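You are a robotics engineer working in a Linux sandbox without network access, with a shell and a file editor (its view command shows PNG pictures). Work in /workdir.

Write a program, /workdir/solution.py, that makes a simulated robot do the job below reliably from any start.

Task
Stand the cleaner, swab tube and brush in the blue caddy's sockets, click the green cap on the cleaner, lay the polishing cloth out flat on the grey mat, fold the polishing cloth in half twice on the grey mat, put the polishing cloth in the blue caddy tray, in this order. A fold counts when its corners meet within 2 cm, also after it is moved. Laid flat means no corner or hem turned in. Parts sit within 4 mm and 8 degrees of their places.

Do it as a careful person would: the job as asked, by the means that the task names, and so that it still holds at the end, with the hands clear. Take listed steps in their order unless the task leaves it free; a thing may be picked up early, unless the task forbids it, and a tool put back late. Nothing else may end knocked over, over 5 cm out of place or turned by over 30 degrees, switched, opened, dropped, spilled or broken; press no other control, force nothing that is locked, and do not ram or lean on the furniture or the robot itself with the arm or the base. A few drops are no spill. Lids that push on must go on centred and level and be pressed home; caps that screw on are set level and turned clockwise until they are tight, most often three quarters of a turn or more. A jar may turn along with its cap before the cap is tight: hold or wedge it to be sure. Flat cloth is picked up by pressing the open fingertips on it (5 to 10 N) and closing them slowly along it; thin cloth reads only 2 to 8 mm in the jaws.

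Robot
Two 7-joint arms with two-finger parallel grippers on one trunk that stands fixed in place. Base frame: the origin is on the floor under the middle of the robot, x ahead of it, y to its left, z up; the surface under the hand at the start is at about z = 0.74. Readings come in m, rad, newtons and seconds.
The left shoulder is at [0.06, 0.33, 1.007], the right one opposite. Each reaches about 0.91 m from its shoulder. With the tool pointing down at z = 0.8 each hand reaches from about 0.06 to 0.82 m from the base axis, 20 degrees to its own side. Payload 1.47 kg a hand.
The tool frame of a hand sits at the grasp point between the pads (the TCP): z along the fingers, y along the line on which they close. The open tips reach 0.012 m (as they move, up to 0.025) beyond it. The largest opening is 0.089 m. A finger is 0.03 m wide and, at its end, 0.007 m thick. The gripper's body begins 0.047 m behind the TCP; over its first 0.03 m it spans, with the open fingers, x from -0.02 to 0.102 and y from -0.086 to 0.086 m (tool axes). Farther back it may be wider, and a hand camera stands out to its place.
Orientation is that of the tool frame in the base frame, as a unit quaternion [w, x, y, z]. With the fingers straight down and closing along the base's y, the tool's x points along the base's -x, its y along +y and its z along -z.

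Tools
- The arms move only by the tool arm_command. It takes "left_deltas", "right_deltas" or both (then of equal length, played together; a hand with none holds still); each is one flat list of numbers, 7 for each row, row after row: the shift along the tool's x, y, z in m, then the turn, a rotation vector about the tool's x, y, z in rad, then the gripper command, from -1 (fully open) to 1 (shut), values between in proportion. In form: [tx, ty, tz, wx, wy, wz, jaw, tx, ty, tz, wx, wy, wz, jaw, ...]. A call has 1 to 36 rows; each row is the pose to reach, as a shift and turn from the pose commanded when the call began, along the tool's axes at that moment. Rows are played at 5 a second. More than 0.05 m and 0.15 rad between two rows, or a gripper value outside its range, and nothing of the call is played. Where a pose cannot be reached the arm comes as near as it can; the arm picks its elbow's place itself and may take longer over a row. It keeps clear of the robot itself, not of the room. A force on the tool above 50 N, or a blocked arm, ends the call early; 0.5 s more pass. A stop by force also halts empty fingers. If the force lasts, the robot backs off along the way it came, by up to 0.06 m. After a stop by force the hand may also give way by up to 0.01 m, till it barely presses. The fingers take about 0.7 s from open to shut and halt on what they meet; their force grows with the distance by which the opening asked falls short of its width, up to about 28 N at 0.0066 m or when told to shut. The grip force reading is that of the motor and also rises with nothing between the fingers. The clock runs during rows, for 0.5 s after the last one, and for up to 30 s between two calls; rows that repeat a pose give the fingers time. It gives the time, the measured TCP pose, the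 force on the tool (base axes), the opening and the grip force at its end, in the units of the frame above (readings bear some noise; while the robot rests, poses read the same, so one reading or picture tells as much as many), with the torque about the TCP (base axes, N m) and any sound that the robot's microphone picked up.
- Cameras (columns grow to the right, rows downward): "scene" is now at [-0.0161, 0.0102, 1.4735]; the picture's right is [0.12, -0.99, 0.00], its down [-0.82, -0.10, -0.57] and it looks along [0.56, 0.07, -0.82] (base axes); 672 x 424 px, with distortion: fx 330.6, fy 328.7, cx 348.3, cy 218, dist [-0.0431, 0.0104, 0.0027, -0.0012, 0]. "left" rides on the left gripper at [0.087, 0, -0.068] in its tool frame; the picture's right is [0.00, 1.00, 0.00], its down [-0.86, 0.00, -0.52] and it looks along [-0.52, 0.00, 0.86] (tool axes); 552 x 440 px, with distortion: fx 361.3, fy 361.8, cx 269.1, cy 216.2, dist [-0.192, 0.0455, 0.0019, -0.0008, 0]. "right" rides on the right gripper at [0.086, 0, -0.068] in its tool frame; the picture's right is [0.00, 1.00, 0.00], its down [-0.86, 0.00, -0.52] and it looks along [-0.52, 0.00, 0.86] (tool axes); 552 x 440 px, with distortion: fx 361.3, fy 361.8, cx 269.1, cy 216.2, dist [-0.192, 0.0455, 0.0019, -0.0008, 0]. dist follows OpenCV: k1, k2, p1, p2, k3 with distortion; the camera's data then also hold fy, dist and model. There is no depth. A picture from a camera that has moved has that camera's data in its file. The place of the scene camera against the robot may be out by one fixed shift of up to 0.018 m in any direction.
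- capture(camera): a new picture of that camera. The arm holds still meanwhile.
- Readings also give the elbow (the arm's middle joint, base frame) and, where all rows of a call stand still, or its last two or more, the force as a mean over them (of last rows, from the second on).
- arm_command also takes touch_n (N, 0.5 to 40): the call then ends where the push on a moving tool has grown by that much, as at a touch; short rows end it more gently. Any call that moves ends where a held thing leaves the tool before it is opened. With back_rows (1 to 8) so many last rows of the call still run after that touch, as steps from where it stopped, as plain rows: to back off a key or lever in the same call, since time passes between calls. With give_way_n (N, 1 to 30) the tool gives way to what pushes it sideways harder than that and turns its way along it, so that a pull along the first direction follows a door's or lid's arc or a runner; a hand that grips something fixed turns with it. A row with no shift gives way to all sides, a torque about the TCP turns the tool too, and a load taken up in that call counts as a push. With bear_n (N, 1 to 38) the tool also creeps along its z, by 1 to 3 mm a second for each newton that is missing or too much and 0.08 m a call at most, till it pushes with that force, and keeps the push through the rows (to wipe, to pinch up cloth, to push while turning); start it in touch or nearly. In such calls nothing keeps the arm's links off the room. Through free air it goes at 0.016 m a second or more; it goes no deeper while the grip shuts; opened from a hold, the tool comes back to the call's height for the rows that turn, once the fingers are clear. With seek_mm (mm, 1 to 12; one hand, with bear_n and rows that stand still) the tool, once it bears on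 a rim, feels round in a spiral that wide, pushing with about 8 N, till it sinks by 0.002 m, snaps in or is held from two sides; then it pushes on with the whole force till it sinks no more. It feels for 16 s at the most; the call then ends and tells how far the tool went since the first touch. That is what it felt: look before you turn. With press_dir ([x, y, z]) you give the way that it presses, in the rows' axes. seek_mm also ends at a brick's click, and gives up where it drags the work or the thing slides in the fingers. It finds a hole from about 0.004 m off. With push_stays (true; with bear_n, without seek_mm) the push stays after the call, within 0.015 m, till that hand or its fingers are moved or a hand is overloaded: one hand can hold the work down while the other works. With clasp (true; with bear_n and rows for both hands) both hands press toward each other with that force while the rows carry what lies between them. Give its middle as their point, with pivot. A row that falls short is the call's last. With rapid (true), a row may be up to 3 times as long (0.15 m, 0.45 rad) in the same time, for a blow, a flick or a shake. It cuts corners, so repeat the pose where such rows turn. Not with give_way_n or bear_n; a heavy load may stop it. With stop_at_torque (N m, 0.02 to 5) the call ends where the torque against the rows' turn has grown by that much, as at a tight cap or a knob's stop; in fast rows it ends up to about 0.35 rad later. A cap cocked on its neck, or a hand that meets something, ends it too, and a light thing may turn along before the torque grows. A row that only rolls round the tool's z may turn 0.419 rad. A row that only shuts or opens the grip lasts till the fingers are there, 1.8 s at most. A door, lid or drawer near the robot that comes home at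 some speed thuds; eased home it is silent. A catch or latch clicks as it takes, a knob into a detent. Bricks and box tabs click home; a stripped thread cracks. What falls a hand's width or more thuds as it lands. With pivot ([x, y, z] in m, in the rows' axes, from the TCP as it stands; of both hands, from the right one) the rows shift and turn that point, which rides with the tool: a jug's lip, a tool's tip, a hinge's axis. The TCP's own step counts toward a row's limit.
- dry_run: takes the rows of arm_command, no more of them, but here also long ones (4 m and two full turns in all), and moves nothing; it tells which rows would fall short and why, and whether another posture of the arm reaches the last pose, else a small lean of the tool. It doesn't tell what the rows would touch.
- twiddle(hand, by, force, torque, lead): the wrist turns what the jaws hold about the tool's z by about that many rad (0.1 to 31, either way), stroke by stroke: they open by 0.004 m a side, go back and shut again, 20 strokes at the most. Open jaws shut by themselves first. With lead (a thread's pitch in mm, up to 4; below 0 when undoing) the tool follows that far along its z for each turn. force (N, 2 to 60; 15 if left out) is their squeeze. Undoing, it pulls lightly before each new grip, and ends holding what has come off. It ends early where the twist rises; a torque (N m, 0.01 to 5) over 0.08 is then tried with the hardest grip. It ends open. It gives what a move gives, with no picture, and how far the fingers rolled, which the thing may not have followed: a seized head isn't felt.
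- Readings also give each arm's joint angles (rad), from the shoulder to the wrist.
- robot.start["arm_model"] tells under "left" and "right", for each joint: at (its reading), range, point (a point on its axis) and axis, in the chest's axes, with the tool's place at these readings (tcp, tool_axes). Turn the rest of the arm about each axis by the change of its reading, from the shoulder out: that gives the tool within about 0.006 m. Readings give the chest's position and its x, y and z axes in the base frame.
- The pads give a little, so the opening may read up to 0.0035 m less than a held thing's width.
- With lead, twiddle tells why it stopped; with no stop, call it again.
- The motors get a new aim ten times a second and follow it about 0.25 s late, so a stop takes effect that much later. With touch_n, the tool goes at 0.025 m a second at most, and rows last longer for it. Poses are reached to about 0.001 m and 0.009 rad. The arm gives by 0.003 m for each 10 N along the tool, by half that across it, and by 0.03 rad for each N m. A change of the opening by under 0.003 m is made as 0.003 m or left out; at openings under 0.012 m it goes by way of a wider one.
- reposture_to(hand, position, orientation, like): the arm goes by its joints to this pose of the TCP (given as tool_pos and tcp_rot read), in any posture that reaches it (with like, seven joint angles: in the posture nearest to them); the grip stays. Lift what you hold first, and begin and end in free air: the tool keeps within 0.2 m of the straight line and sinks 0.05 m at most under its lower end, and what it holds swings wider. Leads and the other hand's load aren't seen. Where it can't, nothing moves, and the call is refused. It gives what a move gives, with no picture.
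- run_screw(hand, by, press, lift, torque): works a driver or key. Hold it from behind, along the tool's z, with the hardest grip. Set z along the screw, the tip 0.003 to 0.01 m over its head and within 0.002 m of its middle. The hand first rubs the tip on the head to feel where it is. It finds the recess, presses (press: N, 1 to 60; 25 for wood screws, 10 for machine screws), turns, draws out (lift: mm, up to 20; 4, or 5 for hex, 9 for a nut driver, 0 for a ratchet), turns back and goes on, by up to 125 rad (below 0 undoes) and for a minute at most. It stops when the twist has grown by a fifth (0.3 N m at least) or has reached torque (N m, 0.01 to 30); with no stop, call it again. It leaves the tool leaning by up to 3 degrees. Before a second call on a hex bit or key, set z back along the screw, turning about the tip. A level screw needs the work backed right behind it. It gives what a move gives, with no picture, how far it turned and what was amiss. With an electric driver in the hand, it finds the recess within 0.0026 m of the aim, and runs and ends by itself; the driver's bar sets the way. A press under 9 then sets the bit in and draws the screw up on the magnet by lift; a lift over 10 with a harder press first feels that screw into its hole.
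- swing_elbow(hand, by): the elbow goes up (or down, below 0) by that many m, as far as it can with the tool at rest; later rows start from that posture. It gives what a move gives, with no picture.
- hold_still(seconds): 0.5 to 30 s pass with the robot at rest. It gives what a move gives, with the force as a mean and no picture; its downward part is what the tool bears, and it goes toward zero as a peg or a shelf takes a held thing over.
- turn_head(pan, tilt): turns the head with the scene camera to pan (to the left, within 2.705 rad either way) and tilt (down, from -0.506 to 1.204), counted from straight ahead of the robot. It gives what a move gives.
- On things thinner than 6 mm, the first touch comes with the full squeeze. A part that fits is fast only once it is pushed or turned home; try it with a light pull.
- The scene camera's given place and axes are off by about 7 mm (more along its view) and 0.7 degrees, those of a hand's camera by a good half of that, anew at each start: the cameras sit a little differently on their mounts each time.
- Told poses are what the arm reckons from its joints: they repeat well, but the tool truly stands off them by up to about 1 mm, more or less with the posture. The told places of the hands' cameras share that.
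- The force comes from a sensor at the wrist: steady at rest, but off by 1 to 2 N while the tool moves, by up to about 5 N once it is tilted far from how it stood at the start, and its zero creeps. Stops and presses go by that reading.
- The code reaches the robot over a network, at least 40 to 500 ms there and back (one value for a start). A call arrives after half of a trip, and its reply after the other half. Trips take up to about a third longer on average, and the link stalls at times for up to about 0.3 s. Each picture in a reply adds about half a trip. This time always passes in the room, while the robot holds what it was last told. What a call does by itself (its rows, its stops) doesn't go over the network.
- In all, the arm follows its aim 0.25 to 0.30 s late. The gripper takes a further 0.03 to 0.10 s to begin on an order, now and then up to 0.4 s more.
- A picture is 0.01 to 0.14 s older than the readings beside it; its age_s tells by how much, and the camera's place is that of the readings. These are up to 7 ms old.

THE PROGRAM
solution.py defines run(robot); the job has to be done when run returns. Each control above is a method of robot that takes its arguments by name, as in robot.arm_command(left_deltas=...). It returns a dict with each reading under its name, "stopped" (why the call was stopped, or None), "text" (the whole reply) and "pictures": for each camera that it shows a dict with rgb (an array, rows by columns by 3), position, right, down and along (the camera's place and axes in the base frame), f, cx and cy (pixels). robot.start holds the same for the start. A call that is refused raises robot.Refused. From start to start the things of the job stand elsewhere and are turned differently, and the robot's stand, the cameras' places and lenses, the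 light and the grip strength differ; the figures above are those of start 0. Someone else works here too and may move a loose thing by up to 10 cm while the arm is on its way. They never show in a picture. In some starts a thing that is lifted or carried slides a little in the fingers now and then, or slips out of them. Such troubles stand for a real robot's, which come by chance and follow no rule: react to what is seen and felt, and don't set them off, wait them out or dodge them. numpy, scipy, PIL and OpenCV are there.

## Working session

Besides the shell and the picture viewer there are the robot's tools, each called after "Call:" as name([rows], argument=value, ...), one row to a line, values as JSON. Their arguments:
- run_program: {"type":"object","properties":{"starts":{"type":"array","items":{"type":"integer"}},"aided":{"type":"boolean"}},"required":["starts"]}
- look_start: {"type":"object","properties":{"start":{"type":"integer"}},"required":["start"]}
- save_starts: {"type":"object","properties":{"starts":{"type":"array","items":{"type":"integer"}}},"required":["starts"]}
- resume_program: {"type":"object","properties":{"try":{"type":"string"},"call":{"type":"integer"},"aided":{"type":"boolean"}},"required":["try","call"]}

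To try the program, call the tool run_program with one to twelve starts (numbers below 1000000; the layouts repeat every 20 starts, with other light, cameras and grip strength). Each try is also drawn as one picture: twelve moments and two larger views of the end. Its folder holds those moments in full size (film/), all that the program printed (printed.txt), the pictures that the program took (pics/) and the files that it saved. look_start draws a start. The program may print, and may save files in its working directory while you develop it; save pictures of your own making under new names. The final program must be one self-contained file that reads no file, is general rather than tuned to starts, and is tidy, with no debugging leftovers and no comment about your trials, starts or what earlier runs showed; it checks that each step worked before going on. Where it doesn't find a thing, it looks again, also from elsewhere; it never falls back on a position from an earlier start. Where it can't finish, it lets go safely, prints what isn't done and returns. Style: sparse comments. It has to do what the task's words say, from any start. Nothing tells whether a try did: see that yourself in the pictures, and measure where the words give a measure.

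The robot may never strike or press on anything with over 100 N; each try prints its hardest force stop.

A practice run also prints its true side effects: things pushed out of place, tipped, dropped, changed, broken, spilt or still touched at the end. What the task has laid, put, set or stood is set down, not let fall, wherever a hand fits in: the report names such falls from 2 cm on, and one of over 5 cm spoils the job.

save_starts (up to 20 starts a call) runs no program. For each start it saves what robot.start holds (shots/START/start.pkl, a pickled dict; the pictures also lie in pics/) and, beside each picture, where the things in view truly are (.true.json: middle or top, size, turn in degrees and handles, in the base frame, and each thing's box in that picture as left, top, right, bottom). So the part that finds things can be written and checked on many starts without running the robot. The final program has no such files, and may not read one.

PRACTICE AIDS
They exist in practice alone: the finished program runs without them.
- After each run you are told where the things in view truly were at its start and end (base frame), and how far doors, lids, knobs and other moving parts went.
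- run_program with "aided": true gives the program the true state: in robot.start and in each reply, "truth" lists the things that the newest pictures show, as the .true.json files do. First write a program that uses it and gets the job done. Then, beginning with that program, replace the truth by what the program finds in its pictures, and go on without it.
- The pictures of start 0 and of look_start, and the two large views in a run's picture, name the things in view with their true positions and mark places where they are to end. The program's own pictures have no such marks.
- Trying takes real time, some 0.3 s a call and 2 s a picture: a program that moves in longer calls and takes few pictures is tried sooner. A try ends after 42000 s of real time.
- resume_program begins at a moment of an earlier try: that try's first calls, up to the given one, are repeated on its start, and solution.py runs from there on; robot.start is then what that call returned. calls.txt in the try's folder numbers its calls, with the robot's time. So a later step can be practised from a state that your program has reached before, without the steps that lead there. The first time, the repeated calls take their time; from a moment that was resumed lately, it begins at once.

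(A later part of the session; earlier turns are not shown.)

```bash
cd /workdir && cat src/a_core.py src/b_mat.py
```

```text
"""Pack the cleaning caddy: stand the three items in their sockets, cap the cleaner,
spread the polishing cloth on the mat, fold it twice and put it in the tray."""
import cv2
import numpy as np
from scipy import ndimage
from scipy.optimize import least_squares
from scipy.spatial.transform import Rotation

OPEN = 0.0888
UP = np.array([0.0, 0.0, 1.0])


class Unfinished(Exception):
    pass


def unit(v):
    return v / max(np.linalg.norm(v), 1e-9)


def heading(angle):
    return np.array([np.cos(angle), np.sin(angle)])


def bearing(v):
    return float(np.arctan2(v[1], v[0]))


def perp(v):
    return np.array([-v[1], v[0]])


def nearest_turn(angle, to, period=2 * np.pi):
    return (angle - to + period / 2) % period - period / 2 + to


def lifted(xy, z):
    xy = np.asarray(xy, float)[..., :2]
    return np.concatenate([xy, np.full(xy.shape[:-1] + (1,), z)], -1)


def attitude(yaw, tilt=(0.0, 0.0)):
    """Tool axes for fingers down, turned by yaw, then swung towards the level vector tilt."""
    swing = Rotation.from_rotvec([tilt[1], -tilt[0], 0.0])
    return (swing * Rotation.from_euler("yz", [np.pi, yaw])).as_matrix()


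def tip_reach(gap):
    """How far the fingertips stand beyond the TCP at this opening."""
    return float(np.interp(gap, [0, 0.015, 0.03, 0.05, 0.07, OPEN],
                           [0.0245, 0.0252, 0.0248, 0.0228, 0.0187, 0.0124]))


# ---------------------------------------------------------------- cameras

class View:
    """A picture with its camera model; mount is a correction (shift, turn) in camera axes."""

    def __init__(self, picture, mount=np.zeros(6)):
        self.picture = picture
        self.rgb = np.asarray(picture["rgb"], np.uint8)
        axes = Rotation.from_matrix(np.array([picture[k] for k in ("right", "down", "along")]).T)
        self.origin = np.asarray(picture["position"], float) + axes.apply(mount[:3])
        self.axes = (axes * Rotation.from_rotvec(mount[3:])).as_matrix()
        self.focal = np.array([picture["f"], picture.get("fy", picture["f"])])
        self.centre = np.array([picture["cx"], picture["cy"]])
        self.dist = np.asarray(picture.get("dist", np.zeros(5)), float)

    def _distort(self, n):
        k1, k2, p1, p2, k3 = self.dist
        x, y = n[..., 0], n[..., 1]
        r = x * x + y * y
        gain = 1 + r * (k1 + r * (k2 + r * k3))
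        return np.stack([x * gain + 2 * p1 * x * y + p2 * (r + 2 * x * x),
                         y * gain + p1 * (r + 2 * y * y) + 2 * p2 * x * y], -1)

    def project(self, points):
        local = (np.asarray(points, float) - self.origin) @ self.axes
        n = np.clip(local[..., :2] / np.maximum(local[..., 2:], 1e-4), -1.6, 1.6)
        return self._distort(n) * self.focal + self.centre

    def rays(self, pixels):
        seen = (np.asarray(pixels, float) - self.centre) / self.focal
        n = seen.copy()
        for _ in range(15):
            n = n + seen - self._distort(n)
        return lifted(n, 1.0) @ self.axes.T

    def on_plane(self, pixels, z):
        rays = self.rays(pixels)
        return self.origin + rays * (z - self.origin[2]) / np.minimum(rays[..., 2:], -1e-3)

    def sample(self, image, points, outside=0):
        pixels = self.project(points).astype(np.float32)
        values = cv2.remap(image, pixels.reshape(-1, pixels.shape[-2], 2), None, cv2.INTER_LINEAR,
                           borderValue=(outside,) * 4)
        return values.reshape(pixels.shape[:-1] + image.shape[2:])


# ---------------------------------------------------------------- arms

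class Hand:
    """One arm. A pose is [x, y, z, yaw, tilt x, tilt y, opening]."""

    def __init__(self, rig, name):
        self.rig, self.name = rig, name
        self.side = 1 if name == "left" else -1
        self.shoulder = np.array([0.06, 0.33 * self.side, 1.007])
        self.mount = np.zeros(6)
        self.gap = self.width if self.width > 0.01 else 0.0
        self.busy = False

    def read(self, what):
        return np.array(self.rig.state[f"{self.name}_{what}"], float)

    @property
    def position(self):
        return self.read("tool_pos")

    @property
    def width(self):
        return float(self.read("grip_width"))

    @property
    def axes(self):
        return Rotation.from_quat(np.roll(self.read("tcp_rot"), -1)).as_matrix()

    @property
    def pose(self):
        axes = self.axes
        tilt = unit(axes[:2, 2]) * np.arccos(np.clip(-axes[2, 2], -1, 1))
        upright = attitude(0.0) @ attitude(0.0, tilt).T @ axes
        # The wrist joint's reading tells which whole turn the yaw is in.
        rough = self.easy_yaw(self.position) + self.side * self.read("joint angles")[6]
        return np.r_[self.position, nearest_turn(bearing(-upright[:, 0]), rough), tilt, self.gap]

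    def easy_yaw(self, xy):
        """The yaw in the middle of the wrist's travel."""
        return bearing(np.asarray(xy)[:2] - self.shoulder[:2]) + self.side * np.pi

    def at(self, base=None, xy=None, z=None, yaw=None, tilt=None, gap=None):
        pose = np.array(self.pose if base is None else base, float)
        for where, value in ((slice(0, 2), xy), (2, z), (3, yaw), (slice(4, 6), tilt), (6, gap)):
            if value is not None:
                pose[where] = np.asarray(value)[:2] if isinstance(where, slice) else value
        return pose

    def stretch(self, pose):
        """Distance from the shoulder to the wrist at this pose."""
        along = attitude(pose[3], pose[4:6])[:, 2]
        arm = pose[:3] - 0.247 * along - self.shoulder
        height = arm @ along
        return np.hypot(height, np.linalg.norm(arm - height * along) - 0.076)

    def leaned(self, pose, limit=0.62):
        """The pose, with the fingers swung outwards as far as the reach asks for."""
        pose = np.array(pose, float)
        outwards = unit(pose[:2] - self.shoulder[:2])
        for _ in range(60):
            if self.stretch(pose) <= limit:
                break
            pose[4:6] += 0.02 * outwards
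        return pose

    def tips_at(self, point, yaw, gap, tilt=(0.0, 0.0), limit=0.63):
        """A pose within reach that has the fingertips at this point."""
        reach = tip_reach(gap)
        pose = self.leaned(np.r_[point + reach * UP, yaw, tilt, gap], limit)
        pose[:3] = point - reach * attitude(yaw, pose[4:6])[:, 2]
        return pose

    @property
    def tips(self):
        return self.position + tip_reach(self.width) * self.axes[:, 2]

    def go(self, *poses, **options):
        return self.rig.move({self: poses}, **options)

    def grip(self, gaps, **options):
        """Rows that stand still and only work the fingers."""
        self.gap = gaps[-1]
        rows = [v for gap in gaps for v in (0, 0, 0, 0, 0, 0, jaw_command(gap))]
        return self.rig.call("arm_command", **{self.name + "_deltas": rows}, **options)

    def look(self):
        return View(self.rig.call("capture", camera=self.name)["pictures"][self.name], self.mount)

    def viewpoint(self, target, height, yaw, slant=0.0):
        """A pose whose camera looks at target from this height, slant off the vertical."""
        tilt = heading(yaw) * (slant - 0.43)
        eye = np.asarray(target, float) + lifted(-heading(yaw) * height * np.tan(slant), height)
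        return np.r_[eye - attitude(yaw, tilt) @ [0.087, 0.0, -0.068], yaw, tilt, OPEN]


def jaw_command(gap):
    return float(np.clip(1 - 2 * gap / OPEN, -1, 1))


class Rig:
    def __init__(self, robot):
        self.robot = robot
        self.state = dict(robot.start)
        self.left, self.right = Hand(self, "left"), Hand(self, "right")
        self.hands = (self.left, self.right)

    def call(self, control, **arguments):
        reply = getattr(self.robot, control)(**arguments)
        self.state.update(reply)
        return reply

    def move(self, paths, step=0.04, **options):
        """Run the hands through their poses together. Returns None, or why they stopped."""
        hands = list(paths)
        knots = np.array([[hand.pose, *paths[hand]] for hand in hands]).swapaxes(0, 1)
        rows = []
        for a, b in zip(knots, knots[1:]):
            change = np.abs(b - a)
            count = max(np.linalg.norm(change[:, :3], axis=1).max() / step,
                        np.linalg.norm(change[:, 3:6], axis=1).max() / 0.125, change[:, 6].max() / 0.03)
            rows += list(np.linspace(a, b, max(int(np.ceil(count)), 1) + 1)[1:])
        for part in np.array_split(np.array(rows), -(-len(rows) // 36)):
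            deltas = {}
            for hand, poses in zip(hands, part.swapaxes(0, 1)):
                position, axes = hand.position, hand.axes
                deltas[hand.name + "_deltas"] = [float(v) for p in poses for v in (
                    *((p[:3] - position) @ axes),
                    *Rotation.from_matrix(axes.T @ attitude(p[3], p[4:6])).as_rotvec(), jaw_command(p[6]))]
                hand.gap = poses[-1, 6]
            reply = self.call("arm_command", **deltas, **options)
            if reply["stopped"]:
                return reply["stopped"]
            if "bear_n" not in options and any(np.linalg.norm(hand.position - pose[:3]) > 0.012
                                               for hand, pose in zip(hands, part[-1])):
                return "fell short"
        return None


# ---------------------------------------------------------------- the mat

MAT_SIDE = 0.36


class Mat:
    """The grey mat; its frame (ahead, left, up from its middle) is the frame of the work."""

    def __init__(self, x, y, z, angle):
        self.centre, self.z, self.angle = np.array([x, y]), z, angle
        self.ahead = heading(angle)
        self.left = perp(self.ahead)

    def point(self, ahead=0.0, left=0.0, up=0.0):
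        return lifted(self.centre + ahead * self.ahead + left * self.left, self.z + up)

    def local(self, xy):
        return (np.asarray(xy)[..., :2] - self.centre) @ np.array([self.ahead, self.left]).T


def plan_grid(centre, half, cell, z):
    """Points of a level square, x along the rows and y along the columns."""
    steps = np.arange(-half, half + cell / 2, cell)
    return lifted(np.stack(np.meshgrid(steps, steps, indexing="ij"), -1) + np.asarray(centre)[:2], z)


def chroma(rgb):
    rgb = np.asarray(rgb, np.float32)
    return np.ptp(rgb, axis=-1) / (rgb.max(-1) + 8)


def rough_mat(view, z):
    """The square that is plain grey inside and lighter all round, or None."""
    cell, best = 0.005, (0.0, None)
    grid = plan_grid((0.55, 0.0), 0.6, cell, z)
    plan = view.sample(view.rgb, grid).astype(np.float32)
    light = np.log(plan.mean(-1) + 5)
    plain = ((chroma(plan) < 0.3) & (plan.mean(-1) > 35)).astype(np.float32)
    along = np.linspace(-0.16, 0.16, 17)
    for angle in np.radians(np.arange(-20, 21, 4)):
        score = np.zeros_like(light)
        for normal in (heading(angle + k * np.pi / 2) for k in range(4)):
            def shifted(image, out, side):
                return np.roll(image, tuple(-np.rint((out * normal + side * perp(normal)) / cell).astype(int)), (0, 1))
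            for side in along:
                inner, outer = MAT_SIDE / 2 - 0.008, MAT_SIDE / 2 + 0.008
                step = np.clip(shifted(light, outer, side) - shifted(light, inner, side), -0.3, 0.3) / 0.3
                score += step * shifted(plain, outer, side) * shifted(plain, inner, side) / (4 * len(along))
        where = np.unravel_index(np.argmax(score), score.shape)
        if score[where] > best[0]:
            best = (score[where], Mat(*grid[where], angle))
    return best[1] if best[0] > 0.4 else None


def mat_edge_pixels(view, mat, search):
    """Pixels on the mat's four edges, and the edge that each belongs to."""
    pixels, edges = [], []
    across = np.arange(-search - 0.004, search + 0.004, 0.0005)
    for k in range(4):
        normal = heading(mat.angle + k * np.pi / 2)
        feet = mat.centre + MAT_SIDE / 2 * normal + np.linspace(-0.168, 0.168, 43)[:, None] * perp(normal)
        strips = view.sample(view.rgb.astype(np.float32), lifted(feet[:, None] + across[:, None] * normal, mat.z))
        slopes = ndimage.gaussian_filter1d(strips.mean(-1), 2.0, order=1)
        for foot, strip, slope in zip(feet, strips, slopes):
            i = 8 + int(np.argmax(slope[8:-8]))
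            inner, outer = strip[i - 8], strip[i + 8]
            if inner.mean() > 35 and 1.1 < outer.mean() / inner.mean() < 2.6 and chroma([inner, outer]).max() < 0.3:
                weight = np.maximum(slope[i - 6:i + 7] - 0.3 * slope[i], 0)
                offset = weight @ across[i - 6:i + 7] / weight.sum()
                pixels.append(view.project(lifted(foot + offset * normal, mat.z)))
                edges.append(k)
    return np.reshape(pixels, (-1, 2)), np.array(edges, int)


def calibrate(pictures, mat):
    """Fit the mat, at its given height, and each camera's mount to the mat's edges. pictures: a list for each camera."""
    def mount(x, n):
        return x[4 + 6 * n:10 + 6 * n]

    def misfit(x, found):
        errors = []
        for n, picture, (pixels, edges) in found:
            normals = heading(x[2] + edges * np.pi / 2).T
            points = View(picture, mount(x, n)).on_plane(pixels, mat.z)[:, :2]
            errors.append((np.sum((points - x[:2]) * normals, 1) - MAT_SIDE / 2 - x[3]) / 0.0004)
        spread = np.r_[0.001, np.tile([0.004] * 3 + [0.008] * 3, len(pictures))]
        return np.concatenate(errors + [x[3:] / spread])

    x = np.r_[mat.centre, mat.angle, np.zeros(1 + 6 * len(pictures))]
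    for search in (0.035, 0.012, 0.004):
        found = [(n, p, mat_edge_pixels(View(p, mount(x, n)), Mat(*x[:2], mat.z, x[2]), search))
                 for n, shots in enumerate(pictures) for p in shots]
        fit = least_squares(misfit, x, args=(found,), loss="cauchy", f_scale=search * 250, x_scale=0.001)
        x = fit.x
    good = np.abs(fit.fun) < 2.5
    log('CAL', good.sum() / len(found), good.mean(), np.median(np.abs(fit.fun)))
    if good.sum() < 40 * len(found) or good.mean() < 0.6:
        return None, []
    return Mat(*x[:2], mat.z, x[2]), [mount(x, n) for n in range(len(pictures))]


def table_edge(view, mat):
    """How far ahead of the mat's middle the table's near edge lies (below 0), or None."""
    aheads = -MAT_SIDE / 2 - np.arange(0.008, 0.16, 0.001)
    strips = view.sample(view.rgb, np.array([[mat.point(a, l) for a in aheads] for l in np.linspace(-0.1, 0.15, 11)]))
    light = np.median(strips.mean(-1), axis=0)
    dark = light < 0.6 * light[:6].mean()
    return aheads[np.argmax(dark)] if dark.any() and light[np.argmax(dark) + 2:][:1].sum() > 0 else None
```

```bash
cd /workdir && cat src/c_caddy.py src/c_items_see.py src/d_bench.py
```

```text
# ---------------------------------------------------------------- seeing the caddy

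RIM_HEIGHT, FLOOR_HEIGHT = 0.032, 0.004


def blueness(rgb):
    red, green, blue = np.moveaxis(np.asarray(rgb, np.float32), -1, 0)
    return (blue - red) / (blue + 8)


class Caddy:
    """A tray with a row of sockets along its far side."""

    SIZE = np.array([0.256, 0.2])

    def __init__(self, centre, angle):
        self.centre, self.angle = centre, angle
        self.tray = self.point(-0.028, 0.0)

    def point(self, ahead, left):
        return self.centre + ahead * heading(self.angle) + left * perp(heading(self.angle))

    def socket(self, item):
        return self.point(0.1, item.socket[0])


def find_caddy(view, guess, z):
    """The blue rectangle of the caddy's size near guess, or None."""
    cell, best = 0.002, (0.0, None)
    grid = plan_grid(guess, 0.34, cell, z + 0.014)
    blue = np.clip((view.sample(blueness(view.rgb), grid) - 0.15) / 0.12, 0, 1)
    spots = plan_grid((0, 0), 0.19, cell, 0)[..., :2]
    for angle in np.radians(np.arange(-30, 31, 1.5)):
        outside = (np.abs(spots @ np.array([heading(angle), perp(heading(angle))]).T) - Caddy.SIZE / 2).max(-1)
        inner, rim, outer = outside < 0, np.abs(outside + 0.006) < 0.006, np.abs(outside - 0.006) < 0.006
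        score = cv2.filter2D(blue, -1, (inner / inner.sum() + rim / rim.sum()) / 2 - outer / outer.sum(),
                             borderType=cv2.BORDER_CONSTANT)
        where = np.unravel_index(np.argmax(score), score.shape)
        if score[where] > best[0]:
            best = (score[where], Caddy(grid[where][:2], angle))
    return best[1] if best[0] > 0.6 else None


def fit_ring(view, guess, z, radius, search=0.012):
    """Centre of a socket's bright rim of this outer radius near guess, or None."""
    cell = 0.0005
    grid = plan_grid(guess, search + radius + 0.002, cell, z)
    plan = view.sample(view.rgb.astype(np.float32), grid)
    light = np.log(plan.mean(-1) + 5)
    distance = np.linalg.norm(plan_grid((0, 0), radius + 0.001, cell, 0), axis=-1)
    rim, bore = np.abs(distance - radius + 0.0016) < 0.001, np.abs(distance - radius + 0.0062) < 0.001
    score = cv2.filter2D(light, -1, rim / rim.sum() - bore / bore.sum())
    score *= cv2.filter2D((blueness(plan) > 0.2).astype(np.float32), -1, rim / rim.sum()) ** 4
    score[np.linalg.norm(grid[..., :2] - guess[:2], axis=-1) > search] = 0
    centre = grid[np.unravel_index(np.argmax(score), score.shape)][:2]
    spokes = heading(np.linspace(0, 2 * np.pi, 72, endpoint=False)).T
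    radii = np.arange(radius - 0.008, radius - 0.001, 0.0001)
    profile = view.sample(view.rgb.mean(-1).astype(np.float32), lifted(centre + spokes[:, None] * radii[:, None], z))
    slope = ndimage.gaussian_filter1d(profile, 4, order=1)
    points = centre + spokes * radii[slope.argmax(1), None]
    fit = least_squares(lambda c: np.linalg.norm(points - c[:2], axis=1) - c[2], np.r_[centre, radius - 0.004],
                        loss="cauchy", f_scale=0.0003)
    if score.max() < 0.15 or np.mean(np.abs(fit.fun) < 0.0007) < 0.55:
        return None
    return fit.x[:2]


# ---------------------------------------------------------------- seeing the items

class Item:
    """A round thing that stands upright, gripped at height grip.

    Its bands are (colour, lower z, lower radius, upper z, upper radius); its socket is
    (place to the left of the caddy's middle, outer radius).
    """

    def __init__(self, name, grip, socket, *bands):
        self.name, self.grip, self.socket, self.bands = name, grip, socket, bands
        self.width, self.height = 2 * bands[0][4], bands[-1][3]

    def hidden(self, points, eye):
        """Which of its own points, counted from its foot, it hides from an eye."""
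        path = points[:, None] + np.arange(0.002, 0.12, 0.001)[:, None] * unit(eye - points.mean(0))
        radius, z = np.linalg.norm(path[..., :2], axis=-1), path[..., 2]
        return np.any([(z > z0) & (z < z1) & (radius < np.interp(z, (z0, z1), (r0, r1)) - 0.0003)
                       for _, z0, r0, z1, r1 in self.bands], axis=(0, 2))

    def edges(self, eye, span):
        """Points on the edges that an eye sees, and a second point along the edge for each."""
        spokes = heading(np.linspace(0, 2 * np.pi, 36, endpoint=False)).T
        rings = {ring for band in self.bands for ring in (band[1:3], band[3:5])}
        pairs = [(lifted(r * spokes, z), lifted(r * (spokes + 0.05 * perp(spokes.T).T), z)) for z, r in rings]
        for _, z0, r0, z1, r1 in self.bands:
            for way in (1, -1):
                side = heading(bearing(eye) + way * np.arccos(min(r0 / np.linalg.norm(eye[:2]), 1)))
                line = np.linspace(lifted(r0 * side, z0), lifted(r1 * side, z1), int((z1 - z0) / 0.003) + 2)
                pairs.append((line[:-1], line[1:]))
        points, onward = (np.concatenate(part) for part in zip(*pairs))
        seen = ~self.hidden(points, eye) & (points[:, 2] >= span[0]) & (points[:, 2] < span[1])
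        return points[seen], onward[seen]

    def patches(self, eye, span):
        """For each band within the span of heights, its colour and the points of it that an eye sees."""
        spokes = heading(bearing(eye) + np.linspace(-1, 1, 5)).T
        found = []
        for colour, z0, r0, z1, r1 in self.bands:
            if z0 < span[1] and z1 > span[0]:
                heights = np.linspace(max(z0, span[0]), min(z1, span[1]), 5)[1:4]
                points = [lifted(np.interp(z, (z0, z1), (r0, r1)) * spokes, z) for z in heights]
                if z1 == self.height < span[1]:
                    points += [lifted(k * r1 * spokes, z1) for k in (0.7, -0.7)]
                points = np.concatenate(points)
                found.append((colour, points[~self.hidden(points, eye)]))
        return found


CLEANER = Item("cleaner", 0.062, (0.0665, 0.0222),
               ("pale", 0, 0.0163, 0.075, 0.017), ("pale", 0.075, 0.017, 0.079, 0.013),
               ("dark", 0.079, 0.0108, 0.088, 0.0108), ("pale", 0.088, 0.007, 0.102, 0.0066))
SWABS = Item("swab tube", 0.06, (-0.003, 0.0188),
             ("warm", 0, 0.0132, 0.066, 0.0138), ("pale", 0.066, 0.0137, 0.0775, 0.0135))
BRUSH = Item("brush", 0.06, (-0.0655, 0.0158),
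             ("warm", 0, 0.01, 0.058, 0.0108), ("pale", 0.061, 0.0085, 0.075, 0.0085),
             ("dark", 0.075, 0.0085, 0.092, 0.0115), ("dark", 0.092, 0.0115, 0.1, 0.0098))
CAP = Item("cap", 0.031, CLEANER.socket,
           ("green", 0, 0.0137, 0.027, 0.0145), ("green", 0.027, 0.0145, 0.029, 0.0136))


def colour_maps(rgb):
    """How well each pixel suits each of the items' colours, judged against the white of the table."""
    rgb = cv2.GaussianBlur(rgb.astype(np.float32), (0, 0), 0.8)
    plain = rgb[chroma(rgb) < 0.25]
    white = plain[plain.sum(1) >= np.percentile(plain.sum(1), 88)].mean(0)
    rgb = rgb / white
    red, green, blue = np.moveaxis(rgb, -1, 0)
    top = rgb.max(-1) + 0.03
    glare = 1.5 if white.max() > 248 else 1.0

    def ramp(value, none, full):
        return np.clip((value - none) / (full - none), 0, 1).astype(np.float32)
    return {"pale": ramp(np.ptp(rgb, axis=-1) / top, 0.3, 0.18) * ramp(top, 0.25, 0.45),
            "dark": ramp(top / glare, 0.5, 0.36),
            "warm": ramp((red - green) / top, 0.06, 0.14) * ramp((green - blue) / top, 0.04, 0.1),
            "green": ramp((green - red) / top, 0.18, 0.3) * ramp((green - blue) / top, 0.0, 0.07)}


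def colour_match(view, item, feet, span):
    """For each of these places of its foot, how well the item's colours are there (0 to 1)."""
    maps = colour_maps(view.rgb)
    flat = feet.reshape(-1, 3)
    tiles = np.unique(np.rint(flat / 0.08), axis=0, return_inverse=True)[1].ravel()
    match = np.ones(len(flat))
    for tile in np.unique(tiles):
        here = flat[tiles == tile]
        for colour, points in item.patches(view.origin - here.mean(0), span):
            match[tiles == tile] *= view.sample(maps[colour], here[:, None] + points).mean(1) if len(points) > 2 else 0.4
    return match.reshape(feet.shape[:-1])


def edge_match(view, item, feet, span, blur):
    """For each of these neighbouring places of its foot, how well the item's edges are there (0 to 1)."""
    middle = feet.reshape(-1, 3).mean(0)
    points, onward = item.edges(view.origin - middle, span)
    along = view.project(middle + onward) - view.project(middle + points)
    across = perp(along.T).T / np.linalg.norm(along, axis=1, keepdims=True)
    image = cv2.GaussianBlur(np.log(view.rgb + np.float32(20)), (0, 0), blur)
    places = feet.reshape(-1, 1, 3) + points
    slope = sum(view.sample(np.gradient(image, axis=1 - k), places) * across[:, k, None] for k in (0, 1))
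    strength = np.linalg.norm(slope, axis=-1) * blur
    return (strength / (strength + 0.08)).mean(1).reshape(feet.shape[:-1])


def find_item(views, item, centre, z, reach, span=(0, 1)):
    """The item's foot at height z within reach of centre, or None. Only this span of its height counts."""
    feet = plan_grid(centre, reach, 0.003, z)
    match = np.prod([colour_match(view, item, feet, span) for view in views], axis=0) ** (1 / len(views))
    peaks = np.argwhere((match == ndimage.maximum_filter(match, 7)) & (match > 0.1))
    found = [(0.0, None)]
    for peak in sorted(map(tuple, peaks), key=lambda p: -match[p])[:10]:
        foot = feet[peak]
        for half, cell, blur in ((min(reach, 0.009), 0.001, 1.6), (0.0014, 0.0002, 1.0)):
            near = plan_grid(foot, half, cell, z)
            edges = np.mean([edge_match(view, item, near, span, blur) for view in views], axis=0)
            foot = near[np.unravel_index(np.argmax(edges), edges.shape)]
        colours = np.prod([colour_match(view, item, foot[None], span) for view in views]) ** (1 / len(views))
        found.append((edges.max() * np.sqrt(colours), foot))
    score, foot = max(found, key=lambda f: f[0])
    log('FIND', item.name, len(views), reach, span, round(float(score), 2), foot, true_foot(item, foot))
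    return foot if score > 0.24 else None


# ---------------------------------------------------------------- the bench

ROUGH_HEIGHT = 0.74


class Bench(Rig):
    """The robot at its bench: knows the mat, and where the hands wait."""

    mat = edge = None

    def other(self, hand):
        return self.right if hand is self.left else self.left

    def parked(self, hand):
        return hand.at(xy=(0.38, self.mat.centre[1] + hand.side * 0.38), z=1.02, yaw=hand.side * 2.7,
                       tilt=(0, 0), gap=OPEN)

    def raised(self, hand):
        return hand.leaned(hand.at(z=max(hand.position[2], self.mat.z + 0.15)))

    def park(self, *hands):
        return self.move({h: [self.raised(h), self.parked(h)] for h in hands})

    def alone(self, hand, *poses):
        """Take one hand through these poses while the other, unless it is busy, makes room."""
        other = self.other(hand)
        paths = {hand: [self.raised(hand), *poses]}
        if not other.busy and np.linalg.norm(other.position - self.parked(other)[:3]) > 0.02:
            paths[hand].insert(0, self.raised(hand))
            paths[other] = [self.raised(other)] + [self.parked(other)] * (len(poses) + 1)
        return self.move(paths) and hand.go(*poses)

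    def picture(self, hand, aim, height, yaw, slant):
        self.alone(hand, hand.leaned(hand.viewpoint(lifted(aim, self.mat.z), height, yaw, slant)))
        return hand.look()

    def find_mat(self):
        self.mat = rough_mat(View(self.state["pictures"]["scene"]), ROUGH_HEIGHT)
        if not self.mat:
            self.mat = Mat(0.55, 0.0, ROUGH_HEIGHT, 0.0)
        for ahead, left in ((0, 0), (0, 0.15), (0, -0.15), (-0.1, 0), (0.1, 0)):
            aim = self.mat.point(ahead, left)
            found = rough_mat(self.picture(self.left, aim, 0.42, np.pi, 0.1), ROUGH_HEIGHT)
            if found:
                return found
        raise Unfinished("the grey mat is not in sight")

    def feel_table(self):
        hand = self.right
        pose = hand.tips_at(self.mat.point(-0.02, -0.05, 0.02), -np.pi, 0.0)
        self.alone(hand, hand.at(pose, z=pose[2] + 0.12), pose)
        if not hand.go(hand.at(pose, z=pose[2] - 0.04), step=0.002, touch_n=3):
            raise Unfinished("the table is not where it should be")
        return hand.tips[2]

    def survey(self):
        """Find the mat and the table's near edge, and calibrate both hand cameras on the mat."""
        self.mat = self.find_mat()
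        self.mat.z = self.feel_table(); log('TOUCH', self.mat.z)
        shots = [[], []]
        for offset in (0.0, 0.5, -0.5):
            for hand, pictures in zip(self.hands[::-1], shots[::-1]):
                for turn, height, slant in ((-1.3, 0.4, 0.35), (0, 0.42, 0.1), (0, 0.28, 0.45), (1.3, 0.34, 0.0)):
                    yaw = hand.easy_yaw(self.mat.centre) + (turn + offset) * hand.side
                    pictures.append(self.picture(hand, self.mat.centre, height, yaw, slant).picture)
            mat, mounts = calibrate(shots, self.mat)
            edges = [table_edge(View(p, m), mat) for pictures, m in zip(shots, mounts) for p in pictures]
            if any(edges):
                self.mat, (self.left.mount, self.right.mount) = mat, mounts
                self.edge = np.median([e for e in edges if e])
                log('MAT', self.mat.centre, self.mat.z, self.mat.angle, *mounts, self.edge, edges)
                return
        raise Unfinished("the edges of the grey mat and of the table are not clear")
```

```bash
cd /workdir && cat src/d_items.py src/z_dev.py exp/e18.py exp/e17.py
```

```text
# ---------------------------------------------------------------- the items

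CAP_SEAT = 0.078
CARRY = 0.125


class Packing:
    """Stands the items in the caddy with the right hand, and caps the cleaner."""

    def __init__(self, bench):
        self.bench, self.hand, self.mat = bench, bench.right, bench.mat
        self.floor = self.mat.z + FLOOR_HEIGHT
        self.caddy = Caddy(self.mat.point(0.0, -0.3)[:2], self.mat.angle)
        self.loose = {}

    def find_caddy(self):
        for shift, turn in (((0, 0), 0), ((0, 0), 0.7), ((0, 0.15), 0), ((-0.1, 0), -0.7), ((0, 0.3), 0)):
            aim = self.caddy.centre + shift
            caddy = find_caddy(self.bench.picture(self.hand, aim, 0.42, turn - np.pi, 0.1), aim, self.mat.z)
            if caddy:
                self.caddy = caddy; log('CADDY', caddy.centre, caddy.angle, TRUTH.get('cleaning caddy', {}).get('centre'))
                return caddy
        raise Unfinished("the blue caddy is not in sight")

    def search(self, item, others):
        """Look for the loose items from two sides, further afield while this one is missing."""
        for ahead, left, turn in ((-0.18, 0.02, 0), (-0.18, 0.02, 0.5), (-0.15, 0.25, 0), (-0.05, 0, 0), (0, 0.3, 0)):
            aim = self.caddy.point(ahead, left)
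            views = [self.bench.picture(self.hand, aim, 0.33, turn + side - np.pi, 0.55) for side in (-0.45, 0.45)]
            found = {each: find_item(views, each, aim, self.mat.z, 0.25) for each in (item, *others)}
            self.loose = {each: foot[:2] for each, foot in found.items() if foot is not None}
            if item in self.loose:
                return
        raise Unfinished(f"the {item.name} is not seen standing on the table")

    def placing(self, item):
        """Yaw at the socket, with the fingers clear of the neighbours, and the lean that the reach asks for."""
        yaw = self.caddy.angle - (np.pi if item.socket == CLEANER.socket else 1.5 * np.pi)
        pose = np.r_[self.caddy.socket(item), self.mat.z + (0.16 if item is CAP else 0.12), yaw, 0, 0, 0]
        for lean in np.arange(0, 0.41, 0.05):
            if self.hand.stretch(self.hand.at(pose, tilt=-lean * heading(yaw))) < 0.635:
                return yaw, lean
        return yaw, 0.0

    def picking_yaw(self, item, liked):
        """The yaw at which the fingers and the camera's view keep clear of what stands near."""
        others = [xy for each, xy in self.loose.items() if each is not item]
        if item is CAP:
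            others += [self.caddy.point(-0.115, left) for left in np.linspace(-0.09, 0.09, 13)]
        others = np.reshape(others + [(9, 9)], (-1, 2)) - self.loose[item]

        def room(yaw):
            ahead, aside = others @ heading(yaw), np.abs(others @ perp(heading(yaw)))
            fingers = np.hypot(np.maximum(np.abs(ahead) - 0.015, 0), np.maximum(aside - 0.05, 0)).min()
            sight = np.hypot(np.maximum(np.abs(ahead + 0.06) - 0.05, 0), aside).min()
            return min(fingers, 0.032) + 0.1 * min(fingers, 0.05) + 0.3 * min(sight, 0.035) - 0.0005 * abs(yaw - liked)
        return max(self.hand.easy_yaw(self.loose[item]) + np.linspace(-2.2, 2.2, 45), key=room)

    def holds(self, item):
        return -0.004 < self.hand.width - item.width < 0.002

    def rise(self):
        self.hand.go(self.hand.at(z=max(self.hand.position[2], self.mat.z + 0.17)))

    def pick(self, item):
        """One try at taking the item from where it was last seen. Returns how far its foot is under the TCP."""
        hand, (liked, lean) = self.hand, self.placing(item)
        yaw = self.picking_yaw(item, liked)
        pose = hand.at(xy=self.loose[item], yaw=yaw, tilt=-lean * heading(yaw), gap=item.width + 0.025,
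                       z=self.mat.z + max(item.height, 0.04) + 0.05)
        self.rise()
        hand.go(hand.at(pose, z=self.mat.z + 0.17), pose)
        foot = find_item([hand.look()], item, pose, self.mat.z, 0.012)
        if foot is None:
            return None
        hand.go(hand.at(pose, xy=foot))
        if hand.go(hand.at(pose, xy=foot, z=self.mat.z + item.grip), step=0.005, touch_n=3):
            return None
        foot = find_item([hand.look()], item, foot, self.mat.z, 0.012, 0.04)
        if foot is None or np.linalg.norm(foot[:2] - hand.position[:2]) > 0.008:
            return None
        hand.grip(item.width + np.array([0.014, 0.007, 0.002, -0.004, -0.02, -0.02]))
        drop = hand.position[2] - self.mat.z
        if self.holds(item):
            hand.go(hand.at(z=hand.position[2] + 0.015), step=0.008)
        if self.holds(item):
            hand.go(hand.at(z=self.mat.z + drop + CARRY))
        return drop if self.holds(item) else None

    def aim(self, item, drop):
        """Look at the held item's foot and at its place in one picture. Returns the pose that joins them."""
        hand, (yaw, lean) = self.hand, self.placing(item)
        socket = self.caddy.socket(item)
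        pose = hand.at(xy=socket, z=self.mat.z + drop + (0.15 if item is CAP else 0.11), yaw=yaw, tilt=-lean * heading(yaw))
        for back in (0.0, 0.02, 0.04):
            look = hand.at(pose, xy=socket - back * heading(self.caddy.angle))
            while hand.stretch(look) > 0.635:
                look[:2] -= 0.005 * heading(self.caddy.angle)
            if np.linalg.norm(hand.position[:2] - socket) > 0.08:
                hand.go(hand.at(look, xy=self.caddy.point(0.02, item.socket[0]), z=max(look[2], hand.position[2])))
            hand.go(look)
            if not self.holds(item):
                return None
            view = hand.look()
            foot = find_item([view], item, hand.position, hand.position[2] - drop, 0.009, 0.03)
            if item is CAP:
                place = find_item([view], CLEANER, socket, self.floor, 0.012)
            else:
                place = fit_ring(view, socket, self.mat.z + RIM_HEIGHT, item.socket[1])
            log('AIM', place, socket, foot, hand.position)
            if place is not None:
                return hand.at(pose, xy=place[:2] + (0 if foot is None else hand.position[:2] - foot[:2]))
        return None

    def lower(self, pose, drop, rim, seat):
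        """Let the held item's foot down past the height rim to seat, stepping aside from what it meets."""
        hand = self.hand
        for _ in range(8):
            hand.go(hand.at(pose, z=max(hand.position[2], rim + drop + 0.008)), hand.at(pose, z=rim + drop + 0.008))
            force, torque = hand.read("force"), hand.read("torque")
            hand.go(hand.at(pose, z=seat + drop - 0.004), step=0.004, touch_n=4)
            height = hand.position[2] - drop
            force, torque = hand.read("force") - force, hand.read("torque") - torque
            log('SEAT', height - seat, force, torque)
            if height < (rim + seat) / 2:
                return True
            # The wrench tells on which side of the item's foot the contact is.
            contact = perp(torque[:2]) - drop * force[:2]
            hand.go(hand.at(z=rim + drop + 0.008))
            pose = hand.at(pose, xy=pose[:2] - 0.0012 * unit(contact))
        return False

    def press_cap(self):
        """Press the held cap home; if that fails, press on its top with shut fingers."""
        hand = self.hand
        for force in (30, 38):
            if "snap" in hand.grip([0.0] * 14, bear_n=force)["text"]:
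                hand.go(hand.at(z=hand.position[2] + 0.003))
                return True
        return False

    def let_go(self, item):
        self.hand.grip([item.width + 0.012] * 3)
        self.rise()

    def is_placed(self, item):
        socket = self.caddy.socket(item)
        height = self.floor + (CAP_SEAT if item is CAP else 0)
        for turn in (0, 0.6):
            view = self.bench.picture(self.hand, socket, 0.3, self.caddy.angle + turn - np.pi, 0.4)
            if find_item([view], item, socket, height, 0.009) is not None:
                return True
        return False

    def place(self, item, others):
        for attempt in range(6):
            if attempt or item not in self.loose:
                self.search(item, others)
            drop = self.pick(item)
            if drop is None:
                self.let_go(item)
                continue
            pose = self.aim(item, drop)
            if pose is None:
                log('NO AIM'); raise Unfinished("no aim")
            if item is CAP:
                done = self.lower(pose, drop, self.floor + CLEANER.height, self.floor + CAP_SEAT) and self.press_cap()
                log('CAP', done, self.hand.position[2] - drop - self.floor)
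            else:
                done = self.lower(pose, drop, self.mat.z + RIM_HEIGHT, self.floor)
            if not done:
                log('NOT IN'); raise Unfinished("not in")
            self.let_go(item)
            log('PLACED', item.name, self.is_placed(item))
            del self.loose[item]
            return
        raise Unfinished(f"the {item.name} is not in its place")

    def pack(self):
        order = (CLEANER, SWABS, BRUSH, CAP)
        self.find_caddy()
        for k, item in enumerate(order):
            self.place(item, order[k + 1:])


# ---------------------------------------------------------------- DEV
import pickle as _pk, time as _tm
_T0 = _tm.time(); _LOG = open('log.txt', 'w'); TRUTH = {}; _N = [0]
def log(*a):
    with np.printoptions(precision=4, suppress=True, linewidth=200):
        print('[%d]' % _N[0], *a, file=_LOG, flush=True)
_call = Rig.call
def _dev_call(self, control, **a):
    r = _call(self, control, **a); _N[0] += 1
    for t in r.get('truth') or []: TRUTH[t['name']] = t
    if control == 'capture':
        c = a['camera']; h = {'left': self.left, 'right': self.right}.get(c)
        p = dict(r['pictures'][c]); p['rgb'] = None
        _pk.dump(dict(pic=p, mount=h.mount if h else np.zeros(6), truth=dict(TRUTH), state={k: v for k, v in self.state.items() if k not in ('pictures', 'arm_model', 'truth', 'text')}), open('v%03d_%s.pkl' % (_N[0], c), 'wb'))
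        t = TRUTH.get('polishing cloth')
        if t and 'own_corners' in t: log('  pic', c, t['own_corners'], t['lies_open'], t['top_z'])
    else:
        opts = {k: v for k, v in a.items() if not k.endswith('_deltas')}
        for h in self.hands:
            if h.name + '_deltas' in a or a.get('hand') == h.name:
                log('  .', h.name[0], 't%.0f r%.0f' % (r['time'], _tm.time() - _T0), np.round(h.pose, 3), 'w', h.width, 'F', h.read('force'), opts or '', (r['stopped'] or '')[:90], '|' + r['text'].split('\n')[-1][:200] if not r['text'].split('\n')[-1].startswith(('head', 'stopped')) else '')
    return r
Rig.call = _dev_call
_init = Rig.__init__
def _dev_init(self, robot):
    _init(self, robot)
    for t in robot.start.get('truth') or []: TRUTH[t['name']] = t
Rig.__init__ = _dev_init
_KEYS = {0.4514: 0, 0.4545: 1, 0.4513: 2, 0.3882: 3, 0.4318: 4, 0.3903: 5, 0.4376: 6, 0.483: 7, 0.4424: 8, 0.438: 9}
def which(rig): return _KEYS.get(rig.robot.start['left_tool_pos'][0], -1)
def gaps(tag, *more):
    t = TRUTH.get('polishing cloth')
    if not t: return log('SEE', tag, *more)
    C = np.array(t['own_corners']); log('SEE', tag, t['lies_open'], np.round([1000 * np.linalg.norm(C[k] - C[k - 1]) for k in range(4)]), np.round([1000 * np.linalg.norm(C[k] - C[k - 2]) for k in range(2)]), 'z', np.round(1000 * (C[:, 2] - 0.74)), *more)
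_NAMES = {'cleaner': 'screen cleaner', 'swab tube': 'swab tube', 'brush': 'dust brush', 'cap': 'cleaner cap'}
def true_foot(item, foot):
    t = TRUTH.get(_NAMES[item.name])
    if not t: return ''
    p = np.r_[t['centre'][:2], t['foot_top_z'][0]]
    return 'true %s' % p if foot is None else 'err %s' % np.round(1000 * (foot - p), 1)
def run(robot):
    j = Bench(robot)
    try:
        j.survey(); p = Packing(j); p.pack(); p.find_caddy()
    except Exception:
        import traceback; log(traceback.format_exc())
BUDGET = 3600; INSET = 0.02; GAP2 = 0.04
def cloth_part(j, c, tray):
    o = c.spread()
    P = c.corner_heights(o); gaps('stereo', np.round(P * 1000))
    c.fold_once(P[:, :2]); o = c.look(); q = o.quad(); gaps('fold1', np.round(1000 * np.linalg.norm(q - np.roll(q, 1, 0), axis=1)))
    c.fold_again(o, 1 if P[3, 2] > P[0, 2] else -1); o = c.look(); q = o.quad(); gaps('fold2', np.round(1000 * np.linalg.norm(q - np.roll(q, 1, 0), axis=1)))
    c.stow(o, tray); o = c.look(); gaps('tray')
def run(robot):
    j = Bench(robot)
    try:
        j.survey(); tray = quick_items(j)
        cloth_part(j, Folding(j), tray)
    except Exception:
        import traceback; log(traceback.format_exc())
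```

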